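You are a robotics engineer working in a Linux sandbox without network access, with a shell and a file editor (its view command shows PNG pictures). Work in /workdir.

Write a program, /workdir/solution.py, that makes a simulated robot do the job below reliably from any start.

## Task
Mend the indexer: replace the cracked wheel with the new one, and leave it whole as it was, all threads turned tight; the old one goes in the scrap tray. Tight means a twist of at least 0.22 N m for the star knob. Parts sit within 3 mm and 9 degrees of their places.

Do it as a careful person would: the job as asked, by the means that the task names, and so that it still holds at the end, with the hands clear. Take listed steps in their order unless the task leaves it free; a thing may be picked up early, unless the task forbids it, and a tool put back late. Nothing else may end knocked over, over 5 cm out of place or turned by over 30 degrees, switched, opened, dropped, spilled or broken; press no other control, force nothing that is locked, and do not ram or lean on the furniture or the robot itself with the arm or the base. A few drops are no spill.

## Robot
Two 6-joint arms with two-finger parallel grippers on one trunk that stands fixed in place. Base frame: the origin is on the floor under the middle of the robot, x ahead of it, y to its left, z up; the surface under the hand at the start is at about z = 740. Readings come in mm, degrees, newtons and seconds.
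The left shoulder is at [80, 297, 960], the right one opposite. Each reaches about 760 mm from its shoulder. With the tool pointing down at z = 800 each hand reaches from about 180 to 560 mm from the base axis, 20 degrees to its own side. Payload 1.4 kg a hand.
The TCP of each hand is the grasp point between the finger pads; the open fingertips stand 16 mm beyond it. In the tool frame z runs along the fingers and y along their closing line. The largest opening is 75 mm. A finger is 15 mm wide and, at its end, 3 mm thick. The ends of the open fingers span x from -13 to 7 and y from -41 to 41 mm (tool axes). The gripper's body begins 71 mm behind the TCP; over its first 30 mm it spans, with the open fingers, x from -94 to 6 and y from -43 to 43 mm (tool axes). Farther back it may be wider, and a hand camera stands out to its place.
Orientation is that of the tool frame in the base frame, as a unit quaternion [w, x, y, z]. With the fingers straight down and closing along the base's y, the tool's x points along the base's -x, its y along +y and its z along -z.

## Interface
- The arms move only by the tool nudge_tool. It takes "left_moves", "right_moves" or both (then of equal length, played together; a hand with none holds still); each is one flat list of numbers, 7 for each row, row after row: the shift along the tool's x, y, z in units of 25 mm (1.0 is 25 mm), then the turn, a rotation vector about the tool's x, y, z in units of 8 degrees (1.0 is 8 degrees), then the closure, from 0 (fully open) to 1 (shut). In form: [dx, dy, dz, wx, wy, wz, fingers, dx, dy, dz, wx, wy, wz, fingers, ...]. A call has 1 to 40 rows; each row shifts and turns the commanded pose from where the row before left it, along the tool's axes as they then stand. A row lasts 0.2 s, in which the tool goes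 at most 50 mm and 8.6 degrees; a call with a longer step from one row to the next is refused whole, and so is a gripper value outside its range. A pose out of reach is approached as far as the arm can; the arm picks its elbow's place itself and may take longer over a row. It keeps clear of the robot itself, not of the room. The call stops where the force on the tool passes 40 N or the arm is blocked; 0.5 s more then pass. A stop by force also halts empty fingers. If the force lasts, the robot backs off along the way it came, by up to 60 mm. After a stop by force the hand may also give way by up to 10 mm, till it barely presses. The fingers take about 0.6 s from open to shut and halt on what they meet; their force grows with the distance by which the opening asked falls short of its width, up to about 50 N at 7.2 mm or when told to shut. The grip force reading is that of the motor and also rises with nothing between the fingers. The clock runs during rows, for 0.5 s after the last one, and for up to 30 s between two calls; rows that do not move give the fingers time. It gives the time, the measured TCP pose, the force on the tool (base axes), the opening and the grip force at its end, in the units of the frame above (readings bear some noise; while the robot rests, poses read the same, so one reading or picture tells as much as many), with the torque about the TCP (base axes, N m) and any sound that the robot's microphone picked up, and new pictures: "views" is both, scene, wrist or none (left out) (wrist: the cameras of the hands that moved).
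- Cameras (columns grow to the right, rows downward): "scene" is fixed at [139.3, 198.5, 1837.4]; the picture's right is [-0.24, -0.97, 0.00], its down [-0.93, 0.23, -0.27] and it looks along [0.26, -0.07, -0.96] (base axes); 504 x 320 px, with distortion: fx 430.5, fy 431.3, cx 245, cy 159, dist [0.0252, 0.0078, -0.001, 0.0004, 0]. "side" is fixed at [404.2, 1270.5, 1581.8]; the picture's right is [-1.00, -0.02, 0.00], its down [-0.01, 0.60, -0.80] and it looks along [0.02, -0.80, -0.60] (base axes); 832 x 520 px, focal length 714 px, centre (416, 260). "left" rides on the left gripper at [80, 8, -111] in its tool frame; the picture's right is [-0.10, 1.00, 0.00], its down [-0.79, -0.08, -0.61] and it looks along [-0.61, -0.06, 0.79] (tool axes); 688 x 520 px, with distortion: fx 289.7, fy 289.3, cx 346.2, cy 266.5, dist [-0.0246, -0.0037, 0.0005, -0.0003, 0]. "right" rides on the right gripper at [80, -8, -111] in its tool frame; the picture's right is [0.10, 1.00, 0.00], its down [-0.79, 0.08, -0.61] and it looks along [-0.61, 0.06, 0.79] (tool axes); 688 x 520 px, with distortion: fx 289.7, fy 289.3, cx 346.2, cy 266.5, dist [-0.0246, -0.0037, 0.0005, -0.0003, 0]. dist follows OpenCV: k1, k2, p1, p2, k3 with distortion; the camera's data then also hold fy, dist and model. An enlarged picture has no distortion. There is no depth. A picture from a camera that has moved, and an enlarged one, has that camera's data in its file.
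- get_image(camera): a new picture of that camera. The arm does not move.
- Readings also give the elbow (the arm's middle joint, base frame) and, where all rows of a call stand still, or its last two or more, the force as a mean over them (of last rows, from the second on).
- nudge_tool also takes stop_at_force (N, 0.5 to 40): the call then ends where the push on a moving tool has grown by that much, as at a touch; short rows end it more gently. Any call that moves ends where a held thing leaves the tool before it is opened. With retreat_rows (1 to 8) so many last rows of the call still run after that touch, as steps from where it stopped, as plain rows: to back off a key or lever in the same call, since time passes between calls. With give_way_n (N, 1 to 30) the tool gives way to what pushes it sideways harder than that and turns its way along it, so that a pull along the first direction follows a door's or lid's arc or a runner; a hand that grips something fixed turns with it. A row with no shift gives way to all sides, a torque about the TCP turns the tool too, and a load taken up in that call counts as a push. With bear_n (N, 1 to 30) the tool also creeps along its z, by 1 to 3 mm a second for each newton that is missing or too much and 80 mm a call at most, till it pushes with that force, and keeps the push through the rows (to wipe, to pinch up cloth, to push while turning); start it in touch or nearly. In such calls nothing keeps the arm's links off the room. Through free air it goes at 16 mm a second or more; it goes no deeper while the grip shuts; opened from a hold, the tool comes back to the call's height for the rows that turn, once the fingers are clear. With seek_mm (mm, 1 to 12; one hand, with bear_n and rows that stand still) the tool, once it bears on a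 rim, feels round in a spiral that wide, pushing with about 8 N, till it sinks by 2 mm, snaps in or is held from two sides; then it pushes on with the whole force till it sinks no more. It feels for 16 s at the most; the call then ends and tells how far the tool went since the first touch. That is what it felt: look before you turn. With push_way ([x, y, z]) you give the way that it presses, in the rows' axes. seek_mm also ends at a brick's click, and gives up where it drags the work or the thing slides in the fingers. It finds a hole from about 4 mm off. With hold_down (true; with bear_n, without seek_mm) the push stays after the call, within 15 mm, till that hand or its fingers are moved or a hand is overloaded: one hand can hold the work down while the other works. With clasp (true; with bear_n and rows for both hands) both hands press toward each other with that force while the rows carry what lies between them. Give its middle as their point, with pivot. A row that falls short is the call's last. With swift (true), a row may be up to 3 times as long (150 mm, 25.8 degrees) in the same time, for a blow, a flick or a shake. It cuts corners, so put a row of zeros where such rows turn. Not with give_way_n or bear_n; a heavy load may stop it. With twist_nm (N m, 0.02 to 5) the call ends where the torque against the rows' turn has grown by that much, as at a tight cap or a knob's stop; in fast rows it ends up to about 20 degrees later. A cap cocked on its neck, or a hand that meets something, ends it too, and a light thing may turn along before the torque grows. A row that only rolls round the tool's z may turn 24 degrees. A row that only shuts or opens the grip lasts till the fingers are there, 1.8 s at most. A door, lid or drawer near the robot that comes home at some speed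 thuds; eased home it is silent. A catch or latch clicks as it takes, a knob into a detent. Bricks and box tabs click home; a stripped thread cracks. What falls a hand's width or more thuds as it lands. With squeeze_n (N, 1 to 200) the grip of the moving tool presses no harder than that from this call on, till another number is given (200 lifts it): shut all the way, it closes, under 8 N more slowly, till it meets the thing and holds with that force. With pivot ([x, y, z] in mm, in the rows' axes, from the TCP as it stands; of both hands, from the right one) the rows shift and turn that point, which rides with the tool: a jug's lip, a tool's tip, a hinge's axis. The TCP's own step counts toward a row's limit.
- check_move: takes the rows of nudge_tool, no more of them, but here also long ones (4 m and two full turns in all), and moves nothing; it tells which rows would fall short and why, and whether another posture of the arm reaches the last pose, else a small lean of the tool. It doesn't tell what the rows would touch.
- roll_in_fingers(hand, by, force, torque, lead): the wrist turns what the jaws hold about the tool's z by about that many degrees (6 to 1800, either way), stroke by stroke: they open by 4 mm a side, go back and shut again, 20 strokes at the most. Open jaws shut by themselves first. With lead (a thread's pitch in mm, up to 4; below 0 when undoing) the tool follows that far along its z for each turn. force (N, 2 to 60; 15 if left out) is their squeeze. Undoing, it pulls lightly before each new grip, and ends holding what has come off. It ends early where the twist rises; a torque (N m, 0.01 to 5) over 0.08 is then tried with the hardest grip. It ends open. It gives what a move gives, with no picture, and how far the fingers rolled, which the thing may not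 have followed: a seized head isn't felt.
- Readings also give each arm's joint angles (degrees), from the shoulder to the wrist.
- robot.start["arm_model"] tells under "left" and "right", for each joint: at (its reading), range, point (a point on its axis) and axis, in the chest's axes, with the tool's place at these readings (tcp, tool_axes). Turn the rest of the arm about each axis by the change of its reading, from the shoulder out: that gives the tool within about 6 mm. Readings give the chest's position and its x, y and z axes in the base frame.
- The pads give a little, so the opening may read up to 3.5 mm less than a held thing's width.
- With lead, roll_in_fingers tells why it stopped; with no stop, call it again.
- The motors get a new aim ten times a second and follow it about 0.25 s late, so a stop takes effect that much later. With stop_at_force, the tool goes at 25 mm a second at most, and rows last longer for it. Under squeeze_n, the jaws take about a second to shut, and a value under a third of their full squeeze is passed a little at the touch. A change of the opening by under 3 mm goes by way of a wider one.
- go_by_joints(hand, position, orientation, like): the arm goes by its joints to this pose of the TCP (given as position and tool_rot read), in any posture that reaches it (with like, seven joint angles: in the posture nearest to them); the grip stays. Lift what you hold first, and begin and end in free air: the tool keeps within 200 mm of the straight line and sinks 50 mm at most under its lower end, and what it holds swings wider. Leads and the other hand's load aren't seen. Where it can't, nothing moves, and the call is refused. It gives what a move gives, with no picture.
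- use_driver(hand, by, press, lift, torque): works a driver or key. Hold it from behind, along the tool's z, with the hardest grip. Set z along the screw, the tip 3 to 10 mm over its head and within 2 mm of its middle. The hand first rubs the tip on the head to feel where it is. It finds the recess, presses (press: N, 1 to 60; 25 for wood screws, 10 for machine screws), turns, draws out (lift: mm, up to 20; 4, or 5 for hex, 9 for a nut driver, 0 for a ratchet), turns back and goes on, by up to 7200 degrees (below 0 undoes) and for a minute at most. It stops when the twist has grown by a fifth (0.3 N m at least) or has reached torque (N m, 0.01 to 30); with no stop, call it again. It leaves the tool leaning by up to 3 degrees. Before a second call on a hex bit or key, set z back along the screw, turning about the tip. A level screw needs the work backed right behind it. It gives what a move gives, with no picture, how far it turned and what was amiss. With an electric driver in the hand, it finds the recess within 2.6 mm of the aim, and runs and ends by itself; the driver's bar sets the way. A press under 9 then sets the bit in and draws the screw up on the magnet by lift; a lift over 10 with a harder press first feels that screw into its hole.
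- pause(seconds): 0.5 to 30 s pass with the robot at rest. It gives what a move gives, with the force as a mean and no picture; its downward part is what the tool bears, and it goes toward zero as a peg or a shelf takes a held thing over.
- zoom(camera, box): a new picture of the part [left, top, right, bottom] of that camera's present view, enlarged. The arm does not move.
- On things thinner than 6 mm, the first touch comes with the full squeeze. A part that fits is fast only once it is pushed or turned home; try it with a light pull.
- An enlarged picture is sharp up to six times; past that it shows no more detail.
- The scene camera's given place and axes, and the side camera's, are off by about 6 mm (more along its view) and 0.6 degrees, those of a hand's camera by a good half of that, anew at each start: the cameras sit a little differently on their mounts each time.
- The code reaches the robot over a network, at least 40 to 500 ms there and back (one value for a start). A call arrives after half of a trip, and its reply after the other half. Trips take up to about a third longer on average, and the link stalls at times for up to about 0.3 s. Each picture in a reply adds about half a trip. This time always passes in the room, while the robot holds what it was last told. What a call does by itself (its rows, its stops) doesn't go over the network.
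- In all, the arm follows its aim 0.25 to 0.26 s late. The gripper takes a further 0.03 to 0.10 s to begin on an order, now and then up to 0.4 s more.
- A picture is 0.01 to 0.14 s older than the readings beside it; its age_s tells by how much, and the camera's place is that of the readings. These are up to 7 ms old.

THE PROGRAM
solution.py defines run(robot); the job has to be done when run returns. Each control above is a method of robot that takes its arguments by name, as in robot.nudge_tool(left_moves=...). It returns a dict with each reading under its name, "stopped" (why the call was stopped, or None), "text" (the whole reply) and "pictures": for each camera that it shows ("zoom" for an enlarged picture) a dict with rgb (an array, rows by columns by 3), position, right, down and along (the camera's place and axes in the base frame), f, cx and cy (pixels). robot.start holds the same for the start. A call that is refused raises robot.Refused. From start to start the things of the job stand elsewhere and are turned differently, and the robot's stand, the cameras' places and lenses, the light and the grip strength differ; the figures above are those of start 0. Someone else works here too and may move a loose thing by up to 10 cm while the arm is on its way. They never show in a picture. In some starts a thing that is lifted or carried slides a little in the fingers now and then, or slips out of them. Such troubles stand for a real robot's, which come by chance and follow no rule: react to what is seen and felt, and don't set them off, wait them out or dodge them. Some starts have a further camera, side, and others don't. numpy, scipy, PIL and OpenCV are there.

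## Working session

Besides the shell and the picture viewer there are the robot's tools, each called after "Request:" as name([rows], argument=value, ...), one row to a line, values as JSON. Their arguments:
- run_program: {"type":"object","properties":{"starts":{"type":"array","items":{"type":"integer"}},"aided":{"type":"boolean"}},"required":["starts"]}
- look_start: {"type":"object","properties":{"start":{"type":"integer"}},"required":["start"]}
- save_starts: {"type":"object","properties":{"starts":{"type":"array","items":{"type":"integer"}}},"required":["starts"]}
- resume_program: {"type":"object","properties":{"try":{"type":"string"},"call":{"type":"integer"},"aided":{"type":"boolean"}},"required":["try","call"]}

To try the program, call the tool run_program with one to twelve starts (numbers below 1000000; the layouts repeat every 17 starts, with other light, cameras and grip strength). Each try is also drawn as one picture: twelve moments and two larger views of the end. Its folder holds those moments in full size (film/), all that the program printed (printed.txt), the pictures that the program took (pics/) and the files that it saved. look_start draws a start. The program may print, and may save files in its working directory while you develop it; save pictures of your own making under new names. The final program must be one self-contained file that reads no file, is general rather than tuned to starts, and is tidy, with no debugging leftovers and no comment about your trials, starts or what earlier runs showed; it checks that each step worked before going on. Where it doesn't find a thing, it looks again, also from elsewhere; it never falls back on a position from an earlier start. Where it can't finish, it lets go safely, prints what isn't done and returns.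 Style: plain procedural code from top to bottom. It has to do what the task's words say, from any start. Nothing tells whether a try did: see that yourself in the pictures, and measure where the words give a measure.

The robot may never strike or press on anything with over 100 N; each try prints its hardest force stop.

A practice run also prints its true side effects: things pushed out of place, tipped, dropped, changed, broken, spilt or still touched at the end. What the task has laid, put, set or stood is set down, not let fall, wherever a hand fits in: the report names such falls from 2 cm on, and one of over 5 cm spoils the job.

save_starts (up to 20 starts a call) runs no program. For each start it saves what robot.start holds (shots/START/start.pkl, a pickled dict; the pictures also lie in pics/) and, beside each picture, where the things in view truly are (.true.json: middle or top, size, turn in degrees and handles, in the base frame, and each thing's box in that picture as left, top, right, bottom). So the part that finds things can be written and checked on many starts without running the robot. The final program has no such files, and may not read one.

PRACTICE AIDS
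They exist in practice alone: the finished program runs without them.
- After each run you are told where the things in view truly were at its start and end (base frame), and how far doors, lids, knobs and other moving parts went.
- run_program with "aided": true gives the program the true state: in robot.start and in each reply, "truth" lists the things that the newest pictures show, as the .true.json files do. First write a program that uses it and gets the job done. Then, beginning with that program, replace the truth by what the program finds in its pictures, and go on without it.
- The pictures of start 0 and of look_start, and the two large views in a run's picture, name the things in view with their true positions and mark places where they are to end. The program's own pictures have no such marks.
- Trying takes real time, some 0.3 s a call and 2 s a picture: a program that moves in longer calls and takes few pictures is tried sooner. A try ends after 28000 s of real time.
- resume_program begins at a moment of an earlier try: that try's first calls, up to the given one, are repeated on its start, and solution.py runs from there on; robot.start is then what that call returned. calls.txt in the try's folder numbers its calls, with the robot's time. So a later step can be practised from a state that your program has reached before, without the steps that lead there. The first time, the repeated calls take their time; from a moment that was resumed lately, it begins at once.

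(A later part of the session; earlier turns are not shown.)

```bash
cd /workdir && cat dev/hooks.py && cat dev/st.py && cat dev/mk.sh && cat dev/drops.py && wc -l src/*.py
```

```text
# ======== development hooks
import pickle, time as _time, sys as _sys, traceback as _tb, io as _io
from PIL import Image as _Image
np.set_printoptions(precision=2,suppress=True,linewidth=220)
_TR={}; _B=[None]; _fit=fit; _N=[0]; _R=[None]; KEEP_PKL=True
def log(*a):
    with open('log.txt','a') as f: print(*a,file=f)
def _overlay(hand,picture,things):
    im=picture['rgb'].copy(); poses=in_camera(hand,things)
    for k in range(len(things)):
        e=visible_edges(picture,things,poses,k)
        if len(e)<4: continue
        uv,n=pixels_and_normals(picture,poses[k],e); d,g=nearest_edge(picture,uv,n,3)
        for q,a,b in zip(uv,d,g): cv2.circle(im,tuple(int(t) for t in np.round(q*8)),8,(0,255,0) if abs(a)<1.2 and b>2.5 else (255,0,0),-1,cv2.LINE_AA,3)
    cs,_=cv2.findContours(picture['covered'],cv2.RETR_LIST,cv2.CHAIN_APPROX_SIMPLE); cv2.drawContours(im,cs,-1,(255,255,0),1)
    return im
def _who():
    f=_sys._getframe(2); out=[]
    while f and len(out)<4:
        n=f.f_code.co_name
        if n in('keep_trying','run'): break
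        if n not in('send','follow','g','<listcomp>','wrapped'): out.append(n)
        f=f.f_back
    return '<'.join(out)
def _err(hand,t):
    n={'washer':'clamp washer','spacer':'wheel spacer','indexer':'indexer base'}.get(getattr(t,'name',0),getattr(t,'name',0))
    if n not in _TR or 'indexer base' not in _TR or _TR[n][0]<hand.robot.n-2 or _B[0].base.pose is None: return ''
    T=_TR[n][1]; P=placed(hand,t)
    if n!='indexer base': P=tpose(_TR['indexer base'][1])@inv(_B[0].base.pose)@P
    return f"ERR {(carry(P,[0,0,t.shape.height/2])-T['centre']).round(1)} {wrap(yaw_of(P)-T['yaw'],t.shape.period) if t.shape.period else 0:.1f} true tilt {T['tilt']}"
def fit(hand,pictures,things,*a,**k):
    pre=[t.pose for t in things]; cal0=hand.calibration.copy(); d0=hand.doubt; T0=tool_pose(hand)
    _fit(hand,pictures,things,*a,**k); _N[0]+=1; t0=things[0]
    log(f'  fit{_N[0]} {_who()} dT',difference(tool_pose(hand),T0),' '.join(f'{getattr(t,"name","fingers")[:5]}:{t.match:.2f}/{t.seen}' for t in things if t.seen or t is t0),p6(placed(hand,t0)),*(['in',t0.pose[:3,3]] if t0.held else []),_err(hand,t0))
    _Image.fromarray(np.hstack([cv2.resize(_overlay(hand,p,things),(688,520)) for p in pictures])).save(f'fit{_N[0]:03d}.jpg',quality=80)
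    if KEEP_PKL: pickle.dump(dict(hand={k:v for k,v in vars(hand).items() if k not in('robot','reply','load')},cal0=cal0,doubt0=d0,reading={k:v for k,v in hand.reply.items() if k!='pictures'},
        pictures=[{**{k:v for k,v in p.items() if k not in('tones','covered','rgb','tints')},'png':cv2.imencode('.jpg',p['rgb'],[1,97,cv2.IMWRITE_JPEG_SAMPLING_FACTOR,cv2.IMWRITE_JPEG_SAMPLING_FACTOR_444])[1]} for p in pictures],
        things=[dict(name=getattr(t,'name','fingers'),pre=p,pose=t.pose,held=t.held,spread=t.spread,match=t.match) for t,p in zip(things,pre)]),open(f'fit{_N[0]:03d}.pkl','wb'))
def p6(T): return np.r_[T[:3,3],yaw_of(T),tilt_of(T)]
def truth(r): return {t['name']:t for t in r['truth'] if 'centre' in t}
def tpose(t): return upright(t['centre'][0],t['centre'][1],t['foot_top_z'][0],t['yaw'])
def extra(r): return [l for l in r['text'].split('\n') if l.strip() and not l.startswith(('left_','right_','chest','time_s','left joints','right joints'))]
_send=send
def send(hand,aims,**o):
    try: return _send(hand,aims,**o)
    finally:
        r=hand.reply;h=hand.name;T=tool_pose(hand)
        if 'views' not in o: log(f'c{hand.robot.n} t={r["time_s"]} {h[0]} {_who()}',T[:3,3].round(1),f'yaw {facing(T):.0f} lean {180-tilt_of(T):.1f} F',r[h+'_ft_force'],'Tz',r[h+'_ft_torque'][2],'gap',hand.gap,r['stopped'] or '',*[x for x in extra(r) if not r['stopped'] or r['stopped'] not in x])
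_sightings=sightings
def sightings(hand,picture,thing,level,near,span):
    f=_sightings(hand,picture,thing,level,near,span); log('  sightings',thing.name,level,*[f'{s:.2f}@{p[:2,3].round()}' for s,p in f]); return f
class Counted:
    def __init__(s,robot,n=0): s._r=robot; s.n=n; s.start=robot.start; s.Refused=robot.Refused
    def __getattr__(s,k):
        f=getattr(s._r,k)
        def g(**kw):
            s.n+=1; r=f(**kw)
            if r.get('truth') and r.get('pictures'): _TR.update({t['name']:(s.n,t) for t in r['truth'] if 'centre' in t})
            return r
        return g
_CONST=['BASE','WHEEL','SPACER','CAM','WASHER','KNOB','TRAY','PURPLE','RED','GREEN','BRASS','TAN','WHITE','GREY','BLACK']
class _P(pickle.Pickler):
    def persistent_id(s,o):
        if isinstance(o,Counted): return 'robot'
        for c in _CONST:
            if o is globals()[c]: return c
def save_state(bench,k):
    R=bench.left.robot
    with open(f'state{k}.pkl','wb') as f: _P(f).dump((R.n,_N[0],R.start,bench))
    log('STATE',k,'call',R.n)
def load_state(robot,path):
    R=Counted(robot)
    class U(pickle.Unpickler):
        def persistent_load(s,i): return R if i=='robot' else globals()[i]
    R.n,_N[0],R.start,bench=U(open(path,'rb')).load()
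    for h in (bench.left,bench.right): vars(h).setdefault('refused',[])
    return bench
def snap(tag,hand,picture,**more):
    pickle.dump(dict(hand={k:v for k,v in vars(hand).items() if k not in('robot','reply','load')},reading={k:v for k,v in hand.reply.items() if k!='pictures'},things=[],
        pictures=[{**{k:v for k,v in picture.items() if k not in('tones','covered','rgb','tints')},'png':cv2.imencode('.png',picture['rgb'])[1]}],**more),open(f'{tag}.pkl','wb'))
_Tinit=Trouble.__init__
def _ti(s,*a): log('TROUBLE',*a); Exception.__init__(s,*a)
Trouble.__init__=_ti
_next=next_step; _K=[0]; MOST_STEPS=45; SETBACKS=4; STOP=[lambda bench,step:False]
def next_step(bench):
    _B[0]=bench; save_state(bench,_K[0]); _K[0]+=1; step=_next(bench)
    log('=====',step.func.__name__,*[a.name for a in step.args[1:]],'cpu',round(_time.process_time()))
    if STOP[0](bench,step): bench.tight=True; return lambda:print('stopped early')
    return step
_run=run
def run(robot): _run(Counted(robot))
DROPS=[0,0.0]; _rng=np.random.default_rng(int(_time.time()*1e6)%2**31); _send2=send
def send(hand,aims,**o):
    who=_who()
    if hand.load and DROPS[0] and len(aims)>4 and not o and who.startswith(('travel','move<rise','move<set_down')) and tool_pose(hand)[2,3]>(CLEAR-30 if who.startswith('move<set') else 0) and _rng.random()<DROPS[1]*(1 if who.startswith('travel') else 0.35):
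        k=int(_rng.integers(1,len(aims)-1)); part=hand.load; DROPS[0]-=1
        _send2(hand,aims[:k]); hand.closure=1-(part.width+10)/75
        _send2(hand,aims[k:k+4]); hand.closure=1.0
        try: _send2(hand,[hand.aim])
        finally:
            _time.sleep(2); r=hand.robot.get_image(camera='scene'); n={'washer':'clamp washer','spacer':'wheel spacer'}.get(part.name,part.name); T=truth(r)
            log('DROP',part.name,who,'tcp off shaft',round(off_shaft(_B[0],tool_pose(hand))),*(['in base',carry(inv(tpose(T['indexer base'])),T[n]['centre']).round(),'tilt',T[n]['tilt']] if n in T and 'indexer base' in T else ['unseen']))
    return _send2(hand,aims,**o)
_pause=take_reading
def take_reading(hand,reply):
    if _sys._getframe(1).f_code.co_name=='turn_down': log('   pause T',reply[hand.name+'_ft_torque'])
    return _pause(hand,reply)
# offline: load a saved state
import sys,glob,pickle,types
exec(open('/workdir/dev/off.py').read())
class Fake:
    Refused=type('Refused',(Exception,),{})
def conv(o,seen):
    if id(o) in seen: return seen[id(o)]
    if isinstance(o,types.SimpleNamespace):
        r=Record(); seen[id(o)]=r; vars(r).update({k:conv(v,seen) for k,v in vars(o).items()}); return r
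    if isinstance(o,list): return [conv(v,seen) for v in o]
    return o
def state(path):
    class U(pickle.Unpickler):
        def persistent_load(s,i): return Fake if i=='robot' else globals()[i]
        def find_class(s,m,n): return Record if n=='Record' else super().find_class(m,n)
    b=conv(U(open(path,'rb')).load()[3],{})
    for k,v in dict(working=b.left,scrapped=False,tight=False).items(): vars(b).setdefault(k,v)
    for h in (b.left,b.right): vars(h).setdefault('refused',[])
    return b
#!/bin/bash
cd /workdir; cat src/[a-z]_*.py dev/hooks.py "$@" > solution.py; python3 -m py_compile solution.py
DROPS[:]=[6,0.4]
STOP[0]=lambda bench,step: step.func is fasten
   92 src/a_head.py
   91 src/b_shapes.py
  224 src/c_arm.py
  239 src/d_fit.py
   92 src/e_find.py
  277 src/f_bench.py
  291 src/g_handle.py
  296 src/h_job.py
 1602 total
```

```bash
cd /workdir && cat src/a_head.py src/b_shapes.py src/c_arm.py
```

```text
"""Mend the indexer: take the stack off the shaft, scrap the cracked wheel, build it up again.

Lengths are in mm and angles in degrees. A pose is a 4 x 4 matrix. A part's origin is the
middle of its underside. The arms read some degrees wrong, so every look through a hand's
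camera fits edge models of the things in view and corrects that arm's calibration too.
"""
from functools import cache, partial

import cv2
import numpy as np
from numpy.linalg import inv, norm
from scipy.spatial.transform import Rotation

TABLE = 740.0


class Trouble(Exception):
    """A step did not work."""


class Record:
    """A few named fields."""

    def __init__(self, **fields):
        vars(self).update(fields)


# ---------------------------------------------------------------- poses

def frame(place=(0, 0, 0), turn=(0, 0, 0)):
    pose = np.eye(4)
    pose[:3, :3] = cv2.Rodrigues(np.radians(np.array(turn, float)))[0]
    pose[:3, 3] = place
    return pose


def upright(x, y, z, yaw=0.0):
    return frame((x, y, z), (0, 0, yaw))


def raised(pose, height):
    return frame((0, 0, height)) @ pose


def turn_of(matrix):
    return Rotation.from_matrix(matrix[:3, :3]).as_rotvec(degrees=True)


def yaw_of(pose):
    return np.degrees(np.arctan2(pose[1, 0], pose[0, 0]))


def tilt_of(pose):
    return np.degrees(np.arccos(np.clip(pose[2, 2], -1, 1)))


def heading(yaw):
    return np.array([np.cos(np.radians(yaw)), np.sin(np.radians(yaw))])


def wrap(angle, period=360.0):
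    return (angle + period / 2) % period - period / 2


def carry(pose, points):
    return np.asarray(points, float) @ pose[:3, :3].T + pose[:3, 3]


def difference(goal, pose):
    """Shift and turn from pose to goal, in base axes."""
    return np.r_[goal[:3, 3] - pose[:3, 3], turn_of(goal[:3, :3] @ pose[:3, :3].T)]


def displaced(pose, change):
    moved = frame(turn=change[3:]) @ pose
    moved[:3, 3] = pose[:3, 3] + change[:3]
    return moved


def pointing_down(place, yaw, lean=0.0):
    """Tool pose whose camera looks toward yaw, the fingers leaning that way by lean."""
    return frame(place, (0, 0, yaw)) @ frame(turn=(0, 180 - lean, 0))


def facing(tool):
    return np.degrees(np.arctan2(-tool[1, 0], -tool[0, 0]))


def levelled(pose):
    return upright(*pose[:3, 3], yaw_of(pose))


# ---------------------------------------------------------------- shapes

def arc(radius, start=0.0, end=360.0, count=36, centre=(0, 0)):
    angle = np.radians(np.linspace(start, end, count, endpoint=False))
    return radius * np.c_[np.cos(angle), np.sin(angle)] + centre


def polyline(corners, spacing):
    corners = np.array(corners, float)
    return np.vstack([np.linspace(a, b, max(2, round(norm(b - a) / spacing)), endpoint=False)
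                      for a, b in zip(corners, corners[1:])])


def rectangle(width, depth, centre=(0, 0), spacing=8.0):
    corners = np.array([[1, -1], [1, 1], [-1, 1], [-1, -1], [1, -1]]) * [width / 2, depth / 2]
    return polyline(corners + centre, spacing)


def fourfold(quarter):
    return np.vstack([quarter @ upright(0, 0, 0, 90 * k)[:2, :2].T for k in range(4)])


def edges_of(outline, *heights):
    """Edge samples [x, y, z, direction] along a closed outline at each height."""
    ahead = np.roll(outline, -1, 0)
    along = (ahead - outline) / norm(ahead - outline, axis=1, keepdims=True)
    ones = np.ones(len(outline))
    return np.vstack([np.c_[(outline + ahead) / 2, z * ones, along, 0 * ones] for z in heights])


def edge_between(a, b, count):
    a, b = np.array(a, float), np.array(b, float)
    share = (np.arange(count)[:, None] + 0.5) / count
    return np.c_[a + (b - a) * share, np.tile((b - a) / norm(b - a), (count, 1))]


def prism(outline, bottom, top, hole=None):
    """An upright solid with its plan, to tell what it hides, and a map of distances from it; 4 cells a mm."""
    corner = outline.min(0) - 25
    plan = np.zeros(((outline.max(0) + 25 - corner) * 4).astype(int)[::-1], np.uint8)
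    cv2.fillPoly(plan, [np.round((outline - corner) * 4).astype(np.int32)], 1)
    beside = cv2.distanceTransform(1 - plan, cv2.DIST_L2, 3) / 4
    if hole is not None:
        cv2.fillPoly(plan, [np.round((hole - corner) * 4).astype(np.int32)], 0)
    return Record(plan=cv2.erode(plan, np.ones((4, 4), np.uint8)), beside=beside, corner=corner,
                  bottom=bottom, top=top, outline=outline)


def shape_of(layers, hole, height, period, marks=()):
    """A part of layers (outline, bottom, top), maybe with a hole; it looks the same every period degrees."""
    edges = [edges_of(*layer) for layer in layers] + list(marks) + ([] if hole is None else [edges_of(hole, height)])
    return Record(edges=np.vstack(edges), solids=[prism(*layer, hole) for layer in layers], height=height,
                  period=period, radius=max(norm(layer[0], axis=1).max() for layer in layers))


def base_shape():
    plate, sensor, shaft = rectangle(189, 149), rectangle(23.8, 13.6, (0, 66), 4), rectangle(12, 12, spacing=3)
    corners = [(x, y) for x in (-1, 1) for y in (-1, 1)]
    edges = [edges_of(plate, 13), edges_of(sensor, 110), edges_of(shaft, 50, 106), edges_of(arc(3, count=12), 133)]
    edges += [edges_of(arc(4.4, count=10, centre=(83.1 * x, 63.7 * y)), 16) for x, y in corners]
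    edges += [edge_between((6 * x, 6 * y, 52), (6 * x, 6 * y, 106), 12) for x, y in corners]
    solids = [prism(plate, 0, 13), prism(rectangle(66, 66), 13, 44), prism(rectangle(56, 30, (58, 0)), 14, 44),
              prism(sensor, 98, 110), prism(arc(4, centre=(0, 66)), 13, 98),
              prism(shaft, 46, 106), prism(arc(4), 106, 132)]
    return Record(edges=np.vstack(edges), solids=solids, height=133.0, period=360.0, radius=121.0)


def finger_shape(gap):
    edges = []
    for side in (1, -1):
        for a, b, count in (((6.5, 2.6, 10.6), (6.5, 6.6, -11.4), 12), ((6.5, 8.2, -16.4), (6.5, 16.7, -36.4), 8),
                            ((6.5, 0.4, 12.9), (6.5, 1.4, 12.9), 4), ((-10.6, 0, 9.6), (-28.6, 0, -16.4), 12)):
            ends = (np.array([a, b]) + [0, gap / 2, 0]) * [1, side, 1]
            edges.append(edge_between(*ends, count))
    return Record(edges=np.vstack(edges), solids=[])


WHEEL_OUTLINE = fourfold(np.vstack([arc(19.5, 279.8, 80.2, 14, (45, 0)), arc(52, 21.7, 68.3, 10)]))
CAM_OUTLINE = fourfold(np.vstack([polyline([(13.2, -7), (24.1, -6.4), (24.1, 6.4), (13.2, 7)], 3),
                                  arc(14.95, 28, 62, 3)]))
KNOB_OUTLINE = arc(1, count=48) * (19.85 + 1.2 * np.cos(np.radians(np.arange(48) * 45)))[:, None]

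BASE = base_shape()
WHEEL = shape_of([(WHEEL_OUTLINE, 0, 7.3), (arc(16.9), 7.3, 18.3)], rectangle(12.7, 12.7, spacing=3), 19, 90)
SPACER = shape_of([(arc(14.5), 0.2, 11.4)], arc(9.9, count=24), 12, 0)
CAM = shape_of([(CAM_OUTLINE, 0, 9.6)], rectangle(13.1, 13.1, spacing=3), 10, 90)
WASHER = shape_of([(arc(16), 0.2, 7.3)], arc(5.5, count=18), 8, 0)
KNOB = shape_of([(KNOB_OUTLINE, 4.6, 17.6)], arc(4.9, count=18), 19, 60, [edges_of(arc(8.6, count=24), 19)])
TRAY = shape_of([(rectangle(170, 170), 0, 28)], None, 28, 90)


# ---------------------------------------------------------------- arms

REAL_JOINTS = [0, 1, 3, 4, 5, 6]
JOINT_FRICTION = np.array([0.3, 1.15, 0.7, 0.45, 0.55, 0.6])
JOINT_RESOLUTION = np.array([0.08, 0.15, 0.12, 0.12, 0.12, 0.25])
CAMERA_MOUNTS = {"left": frame((80.3, 8.1, -111), (-28.45, -31.39, 91.75)),
                 "right": frame((80.3, -8.0, -111.2), (-30.55, -27.74, 81.09))}
# A calibration is: six joint offsets, a shift of the stand, shift and turn of the camera's mount.
CALIBRATION_SPREAD = np.array([5, 1, 1, 3, 3, 3, 30, 30, 3, 3, 3, 4, 0.4, 0.4, 0.4])
FULL_GAP = 75.0


def make_hand(robot, name):
    model, chest = robot.start["arm_model"][name], np.array(robot.start["chest position"])
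    hand = Record(robot=robot, name=name, closure=0.0, load=None, hue=None, calibrated=False, refused=[],
                  friction=JOINT_FRICTION,
                  zero=np.array(model["at"])[REAL_JOINTS], limits=np.array(model["range"])[REAL_JOINTS],
                  points=np.array(model["point"])[REAL_JOINTS] + chest, axes=np.array(model["axis"])[REAL_JOINTS],
                  home=frame(model["tcp"] + chest, turn_of(np.array(model["tool_axes"]).T)),
                  calibration=np.zeros(15), doubt=np.diag(CALIBRATION_SPREAD ** 2))
    hand.joints = hand.zero
    take_reading(hand, robot.start)
    hand.aim = hand.joints
    return hand


def forward(hand, joints):
    """Tool pose of the arm model, and how it changes with each joint."""
    pose, axes, points = np.eye(4), [], []
    for axis, point, angle in zip(hand.axes, hand.points, joints - hand.zero):
        axes.append(pose[:3, :3] @ axis)
        points.append(carry(pose, point))
        swing = frame(turn=axis * angle)
        swing[:3, 3] = point - swing[:3, :3] @ point
        pose = pose @ swing
    pose = pose @ hand.home
    return pose, np.c_[np.radians(np.cross(axes, pose[:3, 3] - points)), axes].T


def inverse(hand, goal, joints):
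    """Joints of the arm model for a tool pose, and whether they reach it."""
    for _ in range(16):
        pose, jacobian = forward(hand, joints)
        miss = difference(goal, pose)
        if norm(miss) < 0.005:
            return joints, True
        step = np.linalg.solve(jacobian.T @ jacobian + 1e-4 * np.eye(6), jacobian.T @ miss)
        joints = joints + step * min(1, 20 / abs(step).max())
    return joints, False


def tool_pose(hand, calibration=None):
    """Where the tool truly is."""
    calibration = hand.calibration if calibration is None else calibration
    return frame(calibration[6:9]) @ forward(hand, hand.joints + calibration[:6])[0]


def mount_pose(hand, calibration=None):
    calibration = hand.calibration if calibration is None else calibration
    return displaced(CAMERA_MOUNTS[hand.name], calibration[9:])


def camera_pose(hand):
    return tool_pose(hand) @ mount_pose(hand)


def bearing_of(hand, place):
    return np.degrees(np.arctan2(place[1] - hand.points[0, 1], place[0] - hand.points[0, 0]))


def reach_to(hand, places):
    return norm(places - hand.points[0, :2], axis=-1)


def joints_for(hand, goal, near=None):
    """Joint readings that put the tool truly at goal, or None if it is out of reach."""
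    if near is None:
        bearing = bearing_of(hand, goal[:2, 3])
        roll = wrap(facing(goal) - bearing)
        near = np.array([bearing * hand.axes[0, 2], 30, 90, 55, 90, roll * hand.axes[5, 2]])
    offsets = hand.calibration[:6]
    joints, reached = inverse(hand, frame(-hand.calibration[6:9]) @ goal, near + offsets)
    joints = joints - offsets
    return joints if reached and joint_room(hand, joints) > 0 else None


def joint_room(hand, joints):
    """Degrees left to the nearest joint limit; a stretched elbow counts as a limit."""
    return min((joints - hand.limits[:, 0] - 1).min(), (hand.limits[:, 1] - 1 - joints).min(), (joints[2] - 14) / 3)


def room_at(hand, goal):
    """The joints' room at goal; below zero if it is out of reach or near a pose that the robot has refused."""
    near = [difference(goal, pose) for pose in hand.refused]
    if reach_to(hand, goal[:2, 3]) > 640 or any(norm(d[:3]) < 30 and norm(d[3:]) < 22 for d in near):
        return -1.0
    joints = joints_for(hand, goal)
    return -1.0 if joints is None else joint_room(hand, joints)


def within_reach(hand, goal):
    """The goal, drawn toward the arm's stand as far as is needed to reach it."""
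    inward = hand.points[0, :2] - goal[:2, 3]
    for back in range(0, 300, 10):
        pose = frame((*inward * back / norm(inward), 0)) @ goal
        if room_at(hand, pose) > 1:
            return pose
    raise Trouble(f"the {hand.name} hand cannot get near {goal[:3, 3].round()}")


def take_reading(hand, reply):
    w, x, y, z = reply[hand.name + "_tool_rot"]
    pose = frame(reply[hand.name + "_position"], Rotation.from_quat([x, y, z, w]).as_rotvec(degrees=True))
    joints = inverse(hand, pose, np.array(reply[hand.name + "_joint angles"])[REAL_JOINTS])[0]
    swing = min(abs(joints - hand.joints).max(), 40)
    drift = np.r_[np.full(6, 0.03 + 0.005 * swing), np.full(3, 0.15 + 0.02 * swing), np.zeros(6)]
    hand.doubt = hand.doubt + np.diag(drift ** 2)
    hand.joints, hand.gap, hand.reply = joints, reply[hand.name + "_finger_gap"], reply
    return reply


def send(hand, aims, **options):
    """Command a list of joint aims, one row each, and return the last reply."""
    rows, pose, scale = [], forward(hand, hand.aim)[0], 3 if options.get("swift") else 1
    for aim in aims:
        start, change = pose, difference(forward(hand, aim)[0], pose)
        count = int(max(norm(change[:3]) / 48, norm(change[3:]) / 8.3) / scale) + 1
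        for k in range(1, count + 1):
            ahead = displaced(start, change * k / count)
            step = inv(pose) @ ahead
            rows.append(np.round([*step[:3, 3] / 25, *turn_of(step) / 8, hand.closure], 5))
            pose = ahead
    for first in range(0, len(rows), 40):
        moves = {hand.name + "_moves": np.ravel(rows[first:first + 40]).tolist()}
        reply = take_reading(hand, hand.robot.nudge_tool(**moves, **options))
        refused = "out of reach" in reply["text"]
        hand.aim = hand.joints if reply["stopped"] or refused else aims[-1]
        if reply["stopped"] or refused:
            break
    if hand.load and hand.gap < hand.load.width - 8:
        hand.load.lost = True
        raise Trouble(f"the {disown(hand).name} slipped out of the {hand.name} hand")
    if refused and norm(difference(pose, forward(hand, hand.joints)[0])) > 15:
        hand.refused.append(tool_pose(hand) @ inv(forward(hand, hand.joints)[0]) @ pose)
        raise Trouble(f"the {hand.name} hand falls short of {pose[:3, 3].round()}")
    return reply


def disown(hand):
    """Note that the hand's load is no longer in it."""
    part, hand.load = hand.load, None
    part.pose, part.held = tool_pose(hand) @ part.pose, False
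    return part


def follow(hand, path, free=True, **options):
    """Run along joint readings, leading each joint by its friction; in free air, learn from the miss."""
    aims, way, anchor, before = [], np.zeros(6), hand.joints, hand.joints
    for joints in [*path, path[-1]]:
        moving = abs(joints - anchor) > JOINT_RESOLUTION
        way, anchor = np.where(moving, np.sign(joints - anchor), way), np.where(moving, joints, anchor)
        aims.append(joints + way * hand.friction)
    reply = send(hand, aims, **options)
    if free and not reply["stopped"]:
        short = np.clip(path[-1] - hand.joints, -2, 2) * abs(way)
        hand.aim = hand.aim - np.where(abs(path[-1] - before) > 3, 0.7, 0.45) * short
        hand.friction = np.clip(hand.friction + 0.15 * way * short, 0.6 * JOINT_FRICTION, 1.6 * JOINT_FRICTION)
    return reply


def eased(rows):
    """Shares of the way for about so many rows, with a soft start and end."""
    count = int(rows * 1.15) + 1
    shares = np.arange(1, count + 1) / count
    return np.minimum(shares - np.sin(2 * np.pi * shares) * min(0.1, 0.4 / count), 1)


def path_through(hand, goals, step=30.0, turn=7.0):
    """Joint readings along straight lines through tool poses."""
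    poses = [tool_pose(hand), *goals]
    changes = [difference(b, a) for a, b in zip(poses, goals)]
    marks = np.cumsum([0] + [max(norm(c[:3]) / step, norm(c[3:]) / turn, 1e-6) for c in changes])
    path = [hand.joints]
    for at in marks[-1] * eased(marks[-1]):
        leg = min(np.searchsorted(marks, at), len(goals)) - 1
        pose = displaced(poses[leg], changes[leg] * (at - marks[leg]) / (marks[leg + 1] - marks[leg]))
        joints = joints_for(hand, pose, path[-1])
        if joints is None:
            raise Trouble(f"the {hand.name} hand cannot reach {pose[:3, 3].round()}")
        path.append(joints)
    return path[1:]


def move(hand, *goals, step=30.0, turn=7.0, free=True, **options):
    if turn > 8:
        options["swift"] = True
    return follow(hand, path_through(hand, goals, step, turn), free, **options)


def travel(hand, goal):
    """Swing to goal by the joints, which arches the path; both ends must be above the things on the table."""
    end = joints_for(hand, goal)
    if end is None:
        raise Trouble(f"the {hand.name} hand cannot reach {goal[:3, 3].round()}")
    swing = end - hand.joints
    rows = max(norm(goal[:3, 3] - tool_pose(hand)[:3, 3]) / 30, abs(swing[5] - swing[0]) / 6.5, abs(swing).max() / 7)
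    return follow(hand, [hand.joints + share * swing for share in eased(rows)])


def settle(hand, goal, across=1.0, upright_by=1.5, tries=6):
    """Correct the tool's pose in free air until it is close to goal."""
    for attempt in range(tries + 1):
        miss = difference(goal, tool_pose(hand))
        close = norm(miss[:2]) < across and abs(miss[2]) < upright_by and norm(miss[3:]) < 0.8
        if close or attempt == tries:
            return close
        move(hand, goal, step=8)


def set_gap(hand, gap, **options):
    hand.closure = float(np.clip(1 - gap / FULL_GAP, 0, 1))
    return send(hand, [hand.aim], **options)
```

```bash
cd /workdir && cat src/d_fit.py src/e_find.py
```

```text
# ---------------------------------------------------------------- fitting edge models to pictures

def project(picture, points):
    """Pixels of points given in the camera's frame."""
    depth = np.maximum(points[..., 2], 1.0)
    x, y = points[..., 0] / depth, points[..., 1] / depth
    if picture.get("dist") is not None:
        k1, k2, p1, p2, k3 = picture["dist"]
        r2 = np.minimum(x * x + y * y, 3.0)
        gain = 1 + r2 * (k1 + r2 * (k2 + r2 * k3))
        x, y = x * gain + 2 * p1 * x * y + p2 * (r2 + 2 * x * x), y * gain + p1 * (r2 + 2 * y * y) + 2 * p2 * x * y
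    return np.stack([picture["cx"] - 0.5 + picture["f"] * x,
                     picture["cy"] - 0.5 + picture.get("fy", picture["f"]) * y], -1)


def sample(image, pixels):
    pixels = pixels.astype(np.float32)
    return cv2.remap(image, pixels[..., 0], pixels[..., 1], cv2.INTER_LINEAR, borderMode=cv2.BORDER_REPLICATE)


def prepared(hand, picture):
    """The picture with smoothed tones, tints (log of red and blue to green, log brightness) and a hand mask."""
    picture = dict(picture)
    picture["tones"] = cv2.GaussianBlur(16 * np.sqrt(picture["rgb"].astype(np.float32)), (0, 0), 0.8)
    red, green, blue = np.moveaxis(np.log((picture["tones"] / 16) ** 2 + 8), -1, 0)
    picture["tints"] = np.dstack([red - green, blue - green, (red + green + blue) / 3])
    covered = np.zeros(picture["rgb"].shape[:2], np.uint8)
    tip, knee, root = (-4, 3.5, 14), (-33, 8.5, -14), (-85, 29, -62)
    blocks = [[(x, y, z) for x in (-95, 10) for y in (-66, 66) for z in (-58, -100)]]
    for side in (1, -1):
        for levels in ((tip, knee), (knee, root)):
            blocks.append([(x, side * (hand.gap / 2 + y), z) for back, thick, z in levels
                           for x in (back, 7.5) for y in (-1, thick)])
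    for block in blocks:
        corners = project(picture, carry(inv(mount_pose(hand)), block))
        cv2.fillConvexPoly(covered, cv2.convexHull(np.clip(corners, -9999, 9999).astype(np.int32)), 1)
    picture["covered"] = covered
    return picture


def photograph(hand):
    """A picture from the hand's camera, once the arm has come to rest."""
    return prepared(hand, send(hand, [hand.aim], views="wrist")["pictures"][hand.name])


def enlarge(hand, points):
    """An enlarged picture that holds these points."""
    whole = hand.robot.start["pictures"][hand.name]
    size = np.array(whole["rgb"].shape[1::-1], float)
    pixels = np.clip(project(whole, carry(inv(camera_pose(hand)), points)), 0, size)
    half = size / 2 * np.clip((np.ptp(pixels, axis=0) / size).max(), 0.2, 0.98)
    middle = np.clip((pixels.min(0) + pixels.max(0)) / 2, half + 0.5, size - half - 0.5)
    reply = hand.robot.zoom(camera=hand.name, box=[*(middle - half).tolist(), *(middle + half).tolist()])
    return prepared(hand, reply["pictures"]["zoom"])


def hidden_by(solid, points, eye):
    rays = eye - points
    span = np.c_[solid.bottom + 0.4 - points[:, 2], solid.top - 0.4 - points[:, 2]] / (rays[:, 2:] + 1e-9)
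    span = np.sort(np.clip(span, 0, 1), 1)
    along = span[:, :1] + np.diff(span) * np.linspace(0, 1, 10)
    cells = np.round((points[:, None, :2] + along[..., None] * rays[:, None, :2] - solid.corner) * 4)
    cells = np.clip(cells, 0, np.array(solid.plan.shape[::-1]) - 1).astype(int)
    return solid.plan[cells[..., 1], cells[..., 0]].any(1) & (span[:, 1] > span[:, 0])


def in_camera(hand, things, calibration=None):
    """Pose of each thing in the camera's frame; a held thing's own pose is in the tool's frame."""
    from_tool = inv(mount_pose(hand, calibration))
    from_base = from_tool @ inv(tool_pose(hand, calibration))
    return [(from_tool if thing.held else from_base) @ thing.pose for thing in things]


def visible_edges(picture, things, poses, index):
    """Edge samples of one thing that the picture should show."""
    edges = things[index].shape.edges
    points = carry(poses[index], edges[:, :3])
    pixels = np.round(project(picture, points)).astype(int)
    height, width = picture["rgb"].shape[:2]
    shown = (points[:, 2] > 25) & (pixels > 4).all(1) & (pixels < [width - 5, height - 5]).all(1)
    if things[index].shape.solids:
        shown[shown] = picture["covered"][pixels[shown, 1], pixels[shown, 0]] == 0
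        for thing, pose in zip(things, poses):
            back = inv(pose)
            for solid in thing.shape.solids:
                shown[shown] = ~hidden_by(solid, carry(back, points[shown]), back[:3, 3])
    return edges[shown]


def pixels_and_normals(picture, pose, edges):
    pixels = project(picture, carry(pose, edges[:, :3]))
    along = project(picture, carry(pose, edges[:, :3] + 0.1 * edges[:, 3:])) - pixels
    return pixels, along[..., ::-1] * [1, -1] / (norm(along, axis=-1, keepdims=True) + 1e-9)


def nearest_edge(picture, pixels, normals, reach):
    """Distance along each normal to the likeliest edge within reach, and that edge's contrast."""
    offsets = np.arange(-np.ceil(reach) - 1, np.ceil(reach) + 1.1, 0.5)
    line = pixels[:, None] + offsets[:, None] * normals[:, None]
    sideways = (normals[:, ::-1] * [1, -1])[:, None]
    profile = sum(sample(picture["tones"], line + k * sideways) for k in (-2, 0, 2)) / 3
    slope = norm(profile[:, 2:] - profile[:, :-2], axis=2)
    left, middle, right, offsets = slope[:, :-2], slope[:, 1:-1], slope[:, 2:], offsets[2:-2]
    peaks = middle * ((middle >= left) & (middle > right))
    best = (np.arange(len(pixels)), np.argmax(np.sqrt(peaks) * np.exp(-0.85 * (offsets / reach) ** 2), 1))
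    bend = np.minimum(left[best] - 2 * middle[best] + right[best], -1e-6)
    return offsets[best[1]] + np.clip(0.25 * (left[best] - right[best]) / bend, -0.5, 0.5), peaks[best]


def fit(hand, pictures, things, reaches=(3, 2, 1.2, 0.8)):
    """Adjust the hand's calibration and the things' poses, each within its spread, to the pictures.

    Each thing gets .match, the share of its visible edges that were found, and .seen, their number.
    """
    count = len(hand.calibration)
    first = [thing.pose for thing in things]
    spread = np.concatenate([thing.spread for thing in things]).astype(float)
    free = np.r_[np.ones(count, bool), spread > 0]
    prior = np.diag(np.r_[np.zeros(count), 1 / np.maximum(spread, 1e-3) ** 2])
    prior[:count, :count] = inv(hand.doubt)
    prior = prior[np.ix_(free, free)]
    change = np.zeros(len(free))

    def poses_at(values):
        for k, thing in enumerate(things):
            own = values[count + 6 * k:][:6]
            thing.pose = first[k] @ frame(own[:3], own[3:])
        return in_camera(hand, things, hand.calibration + values[:count])

    for reach in reaches:
        nudged = [poses_at(change + 0.01 * unit) for unit in np.eye(len(free))[free]]
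        poses = poses_at(change)
        misses, slopes, scales, owners, shown = [], [], [], [], np.zeros(len(things))
        for picture in pictures:
            for k, pose in enumerate(poses):
                edges = visible_edges(picture, things, poses, k)
                if len(edges) < 4:
                    continue
                per_mm = picture["f"] / carry(pose, edges[:, :3])[:, 2].mean()
                pixels, normals = pixels_and_normals(picture, pose, edges)
                miss, contrast = nearest_edge(picture, pixels, normals, max(2.5, reach * per_mm))
                slope = [((project(picture, carry(other[k], edges[:, :3])) - pixels) * normals).sum(1) / 0.01
                         for other in nudged]
                found = contrast > 2.5
                shown[k] += len(edges)
                misses.append(miss[found])
                slopes.append(np.transpose(slope)[found])
                scales.append(np.full(found.sum(), 0.35 + 0.2 * reach * per_mm))
                owners.append(np.full(found.sum(), k))
        if not misses:
            break
        miss, slope, scale, owner = (np.concatenate(v) for v in (misses, slopes, scales, owners))
        step = np.zeros(free.sum())
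        for widen in (3, 2, 1.4, 1, 1):
            weight = 1 / (1 + ((miss - slope @ step) / (widen * scale)) ** 2) ** 2 / (3 * scale) ** 2
            information = prior + slope.T @ (weight[:, None] * slope)
            step = np.linalg.solve(information, slope.T @ (weight * miss) - prior @ change[free])
        change[free] += step
    poses_at(change)
    for k, thing in enumerate(things):
        thing.seen = int((abs(miss - slope @ step) < 1.5 * scale)[owner == k].sum()) if misses else 0
        thing.match = thing.seen / max(shown[k], 1)
    if misses:
        hand.calibration = hand.calibration + change[:count]
        hand.doubt = inv(information)[:count, :count]


def edge_tensor(tones, blur):
    """Smoothed products xx, xy and yy of the slopes of the tones."""
    sigma = max(0.5 * blur, 0.3)
    tones = cv2.GaussianBlur(tones, (0, 0), sigma)
    dx, dy = (cv2.Sobel(tones, cv2.CV_32F, *order) * (1 + sigma) / 8 for order in ((1, 0), (0, 1)))
    return cv2.GaussianBlur(np.dstack([(dx * dx).sum(2), (dx * dy).sum(2), (dy * dy).sum(2)]), (0, 0), sigma)


def edge_scores(picture, edges, poses, blur):
    """How well the edge samples lie on the picture's edges, for each of many poses in the camera."""
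    tensor = edge_tensor(picture["tones"], blur)
    pixels, normals = (np.array(v) for v in zip(*[pixels_and_normals(picture, pose, edges) for pose in poses]))
    xx, xy, yy = np.moveaxis(sample(tensor, pixels), -1, 0)
    across = xx * normals[..., 0] ** 2 + 2 * xy * normals[..., 0] * normals[..., 1] + yy * normals[..., 1] ** 2
    sharp = np.sqrt(np.maximum(across, 0)) - np.sqrt(np.maximum(xx + yy - across, 0))
    return (sharp / (np.sqrt(xx + yy) + 4)).mean(1)


def grid(*axes):
    return np.stack(np.meshgrid(*axes), -1).reshape(-1, len(axes))


def spaced(span, step):
    return step * np.arange(-(span // step), span // step + 1)


def scan(hand, picture, things, changes, spacing):
    """Give the first thing the best of several trial changes: along the tool's axes if held, else its own."""
    thing, poses = things[0], in_camera(hand, things)
    edges = visible_edges(picture, things, poses, 0)
    if len(edges) > 8:
        steps = [frame(change[:3], change[3:]) for change in changes]
        trials = [step @ thing.pose if thing.held else thing.pose @ step for step in steps]
        viewer = poses[0] @ inv(thing.pose)
        blur = 0.5 * spacing * picture["f"] / poses[0][2, 3]
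        thing.pose = trials[np.argmax(edge_scores(picture, edges, [viewer @ trial for trial in trials], blur))]


def realign(hand, picture, things, pivot, changes, spacing):
    """Correct the calibration coarsely: try changes about a pivot on all things that are not held."""
    poses, edges = in_camera(hand, things), []
    for k, thing in enumerate(things):
        if not thing.held:
            own = visible_edges(picture, things, poses, k)
            edges.append(np.c_[carry(thing.pose, own[:, :3]), own[:, 3:] @ thing.pose[:3, :3].T])
    edges, camera = np.vstack(edges), camera_pose(hand)
    if len(edges) > 20:
        views = [inv(camera) @ pivot @ frame(change[:3], change[3:]) @ inv(pivot) for change in changes]
        blur = 0.6 * spacing * picture["f"] / norm(camera[:3, 3] - edges[:, :3].mean(0))
        best = np.argmax(edge_scores(picture, edges[::2], views, blur))
        if norm(changes[best]) > spacing:
            slope = np.transpose([difference(tool_pose(hand, hand.calibration + unit) @ mount_pose(hand), camera)
                                  for unit in np.eye(len(hand.calibration))[:9]])
            gain = hand.doubt[:9, :9] @ slope.T
            hand.calibration[:9] += gain @ np.linalg.solve(slope @ gain, difference(inv(views[best]), camera))


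def calibrate_camera(hand):
    """Find where the camera sits relative to the open fingers."""
    fingers = Record(shape=finger_shape(hand.gap), pose=np.eye(4), held=True, spread=np.zeros(6))
    corners = grid([6.5], [-62, 62], [32, -40])
    picture = enlarge(hand, carry(tool_pose(hand), corners))
    scan(hand, picture, [fingers], grid(spaced(6, 2), spaced(9, 1.5), spaced(14, 2), [0], [0], [0]), 1.5)
    before = hand.calibration.copy(), hand.doubt
    hand.calibration[9:12] -= fingers.pose[:3, 3]
    fingers.pose = np.eye(4)
    fit(hand, [picture], [fingers], (2, 1.5, 1, 0.6))
    if fingers.match < 0.8:
        hand.calibration, hand.doubt = before
    return fingers.match >= 0.8


# ---------------------------------------------------------------- finding things

# Tints relative to the table's, and how much they vary.
PURPLE = (0.22, 0.42, -0.15), (0.13, 0.18, 0.6)
RED = (1.15, -0.17, -0.55), (0.4, 0.2, 0.6)
ORANGE = (0.95, -0.85, -0.2), (0.35, 0.4, 0.7)
GREEN = (-0.45, -0.5, -0.3), (0.22, 0.2, 0.6)
BRASS = (0.38, -0.6, -0.1), (0.17, 0.25, 0.6)
TAN = (0.22, -0.32, 0.2), (0.13, 0.14, 0.5)
WHITE = (0.13, -0.12, 0.42), (0.12, 0.1, 0.22)
GREY = (0.14, -0.06, -0.05), (0.08, 0.09, 0.4)
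BLACK = (0.16, -0.07, -1.0), (0.16, 0.16, 0.45)

CELL = 4.0
CELLS = np.stack(np.meshgrid(np.arange(100, 860, CELL), np.arange(-560, 900, CELL)), -1)


def placed(hand, thing):
    return tool_pose(hand) @ thing.pose if thing.held else thing.pose


def top_view(hand, picture, places, height, screens=()):
    """Pixels of places on a level plane, and which of them show from near by, past the load and other screens."""
    spots = np.insert(places, 2, height, axis=-1)
    points = carry(inv(camera_pose(hand)), spots)
    pixels = project(picture, points)
    shown = (points[..., 2] > 0.45 * norm(points, axis=-1)) & (norm(points, axis=-1) < 620)
    shown &= (pixels > 1).all(-1) & (pixels < np.array(picture["rgb"].shape[1::-1]) - 2).all(-1)
    shown &= sample(picture["covered"], pixels) == 0
    for thing in [*screens, *([hand.load] if hand.load else [])]:
        back, hidden = inv(placed(hand, thing)), np.zeros(shown.shape, np.uint8)
        for solid in thing.shape.solids:
            hidden[shown] |= hidden_by(solid, carry(back, spots[shown]), (back @ camera_pose(hand))[:3, 3])
        shown &= cv2.dilate(hidden, np.ones((7, 7))) == 0
    return pixels, shown


def table_tint(hand, picture):
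    """Tint of the bare table: a hand's first picture fixes the hue, each picture the brightness."""
    pixels, shown = top_view(hand, picture, CELLS, TABLE)
    tints = sample(picture["tints"], pixels)[shown]
    if hand.hue is None:
        dull = tints[norm(tints[:, :2], axis=1) < 0.35]
        hand.hue = np.median(dull[dull[:, 1] - dull[:, 0] >= np.median(dull[:, 1] - dull[:, 0]), :2], 0)
        for _ in range(3):
            hand.hue = np.median(dull[norm(dull[:, :2] - hand.hue, axis=1) < 0.08, :2], 0)
    bare = norm(tints[:, :2] - hand.hue, axis=1) < 0.06
    return np.r_[hand.hue, np.median(tints[bare if bare.any() else ~bare, 2])]


def likeness(hand, picture, colour):
    usual, spread = colour
    return np.exp(-0.5 * (((picture["tints"] - table_tint(hand, picture) - usual) / spread) ** 2).sum(2)).astype("f")


def sightings(hand, picture, thing, level, near, span):
    """The likeliest upright poses, with scores, of a thing standing on a level within span of a place."""
    shape, solid = thing.shape, thing.shape.solids[0]
    cell = max(shape.radius / 22, 1.0)
    steps = np.arange(-span - shape.radius, span + shape.radius, cell)
    places = np.stack(np.meshgrid(steps, steps), -1) + near
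    pixels, shown = top_view(hand, picture, places, level + solid.top)
    shown = shown.astype(np.float32)
    coloured = sample(likeness(hand, picture, thing.colour), pixels) * shown
    xx, xy, yy = np.moveaxis(edge_tensor(sample(picture["tones"], pixels), 2.0), -1, 0)
    fade = cv2.erode(shown, np.ones((5, 5))) / (xx + yy + 5 * np.sqrt(xx + yy) + 1e-3)
    middle = int(shape.radius * 1.3 / cell)
    offsets = cell * (np.stack(np.meshgrid(*[np.arange(2 * middle + 1)] * 2), -1) - middle)
    best, best_yaw = np.zeros(shown.shape), np.zeros(shown.shape)
    for yaw in np.arange(0, max(shape.period, 1), 6.0):
        turn = upright(0, 0, 0, yaw)[:2, :2].T
        outline = solid.outline @ turn / cell + middle
        inside, along, across = np.zeros((3, 2 * middle + 1, 2 * middle + 1), np.float32)
        cv2.fillPoly(inside, [np.round(outline).astype(np.int32)], 1)
        around = cv2.dilate(inside, np.ones((9, 9))) - inside
        inside *= sample(solid.plan, (offsets @ turn.T - solid.corner) * 4)
        rim = edges_of(outline, 0)
        columns, rows = np.round(rim[:, :2]).astype(int).T
        along[rows, columns], across[rows, columns] = rim[:, 4] ** 2 - rim[:, 3] ** 2, -2 * rim[:, 3] * rim[:, 4]
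        edged = cv2.filter2D((xx - yy) * fade, -1, along) + cv2.filter2D(2 * xy * fade, -1, across)
        filled, spilt = (cv2.filter2D(coloured, -1, area) / np.maximum(cv2.filter2D(shown, -1, area), 0.6 * area.sum())
                         for area in (inside, around))
        score = np.sqrt(np.maximum(filled, 0)) * (filled - spilt + edged / len(rim))
        best, best_yaw = np.maximum(best, score), np.where(score > best, yaw, best_yaw)
    found = []
    for _ in range(3):
        peak = np.unravel_index(np.argmax(best), best.shape)
        found.append((best[peak], upright(*places[peak], level, best_yaw[peak])))
        best[norm(places - places[peak], axis=-1) < shape.radius] = 0
    return found
```

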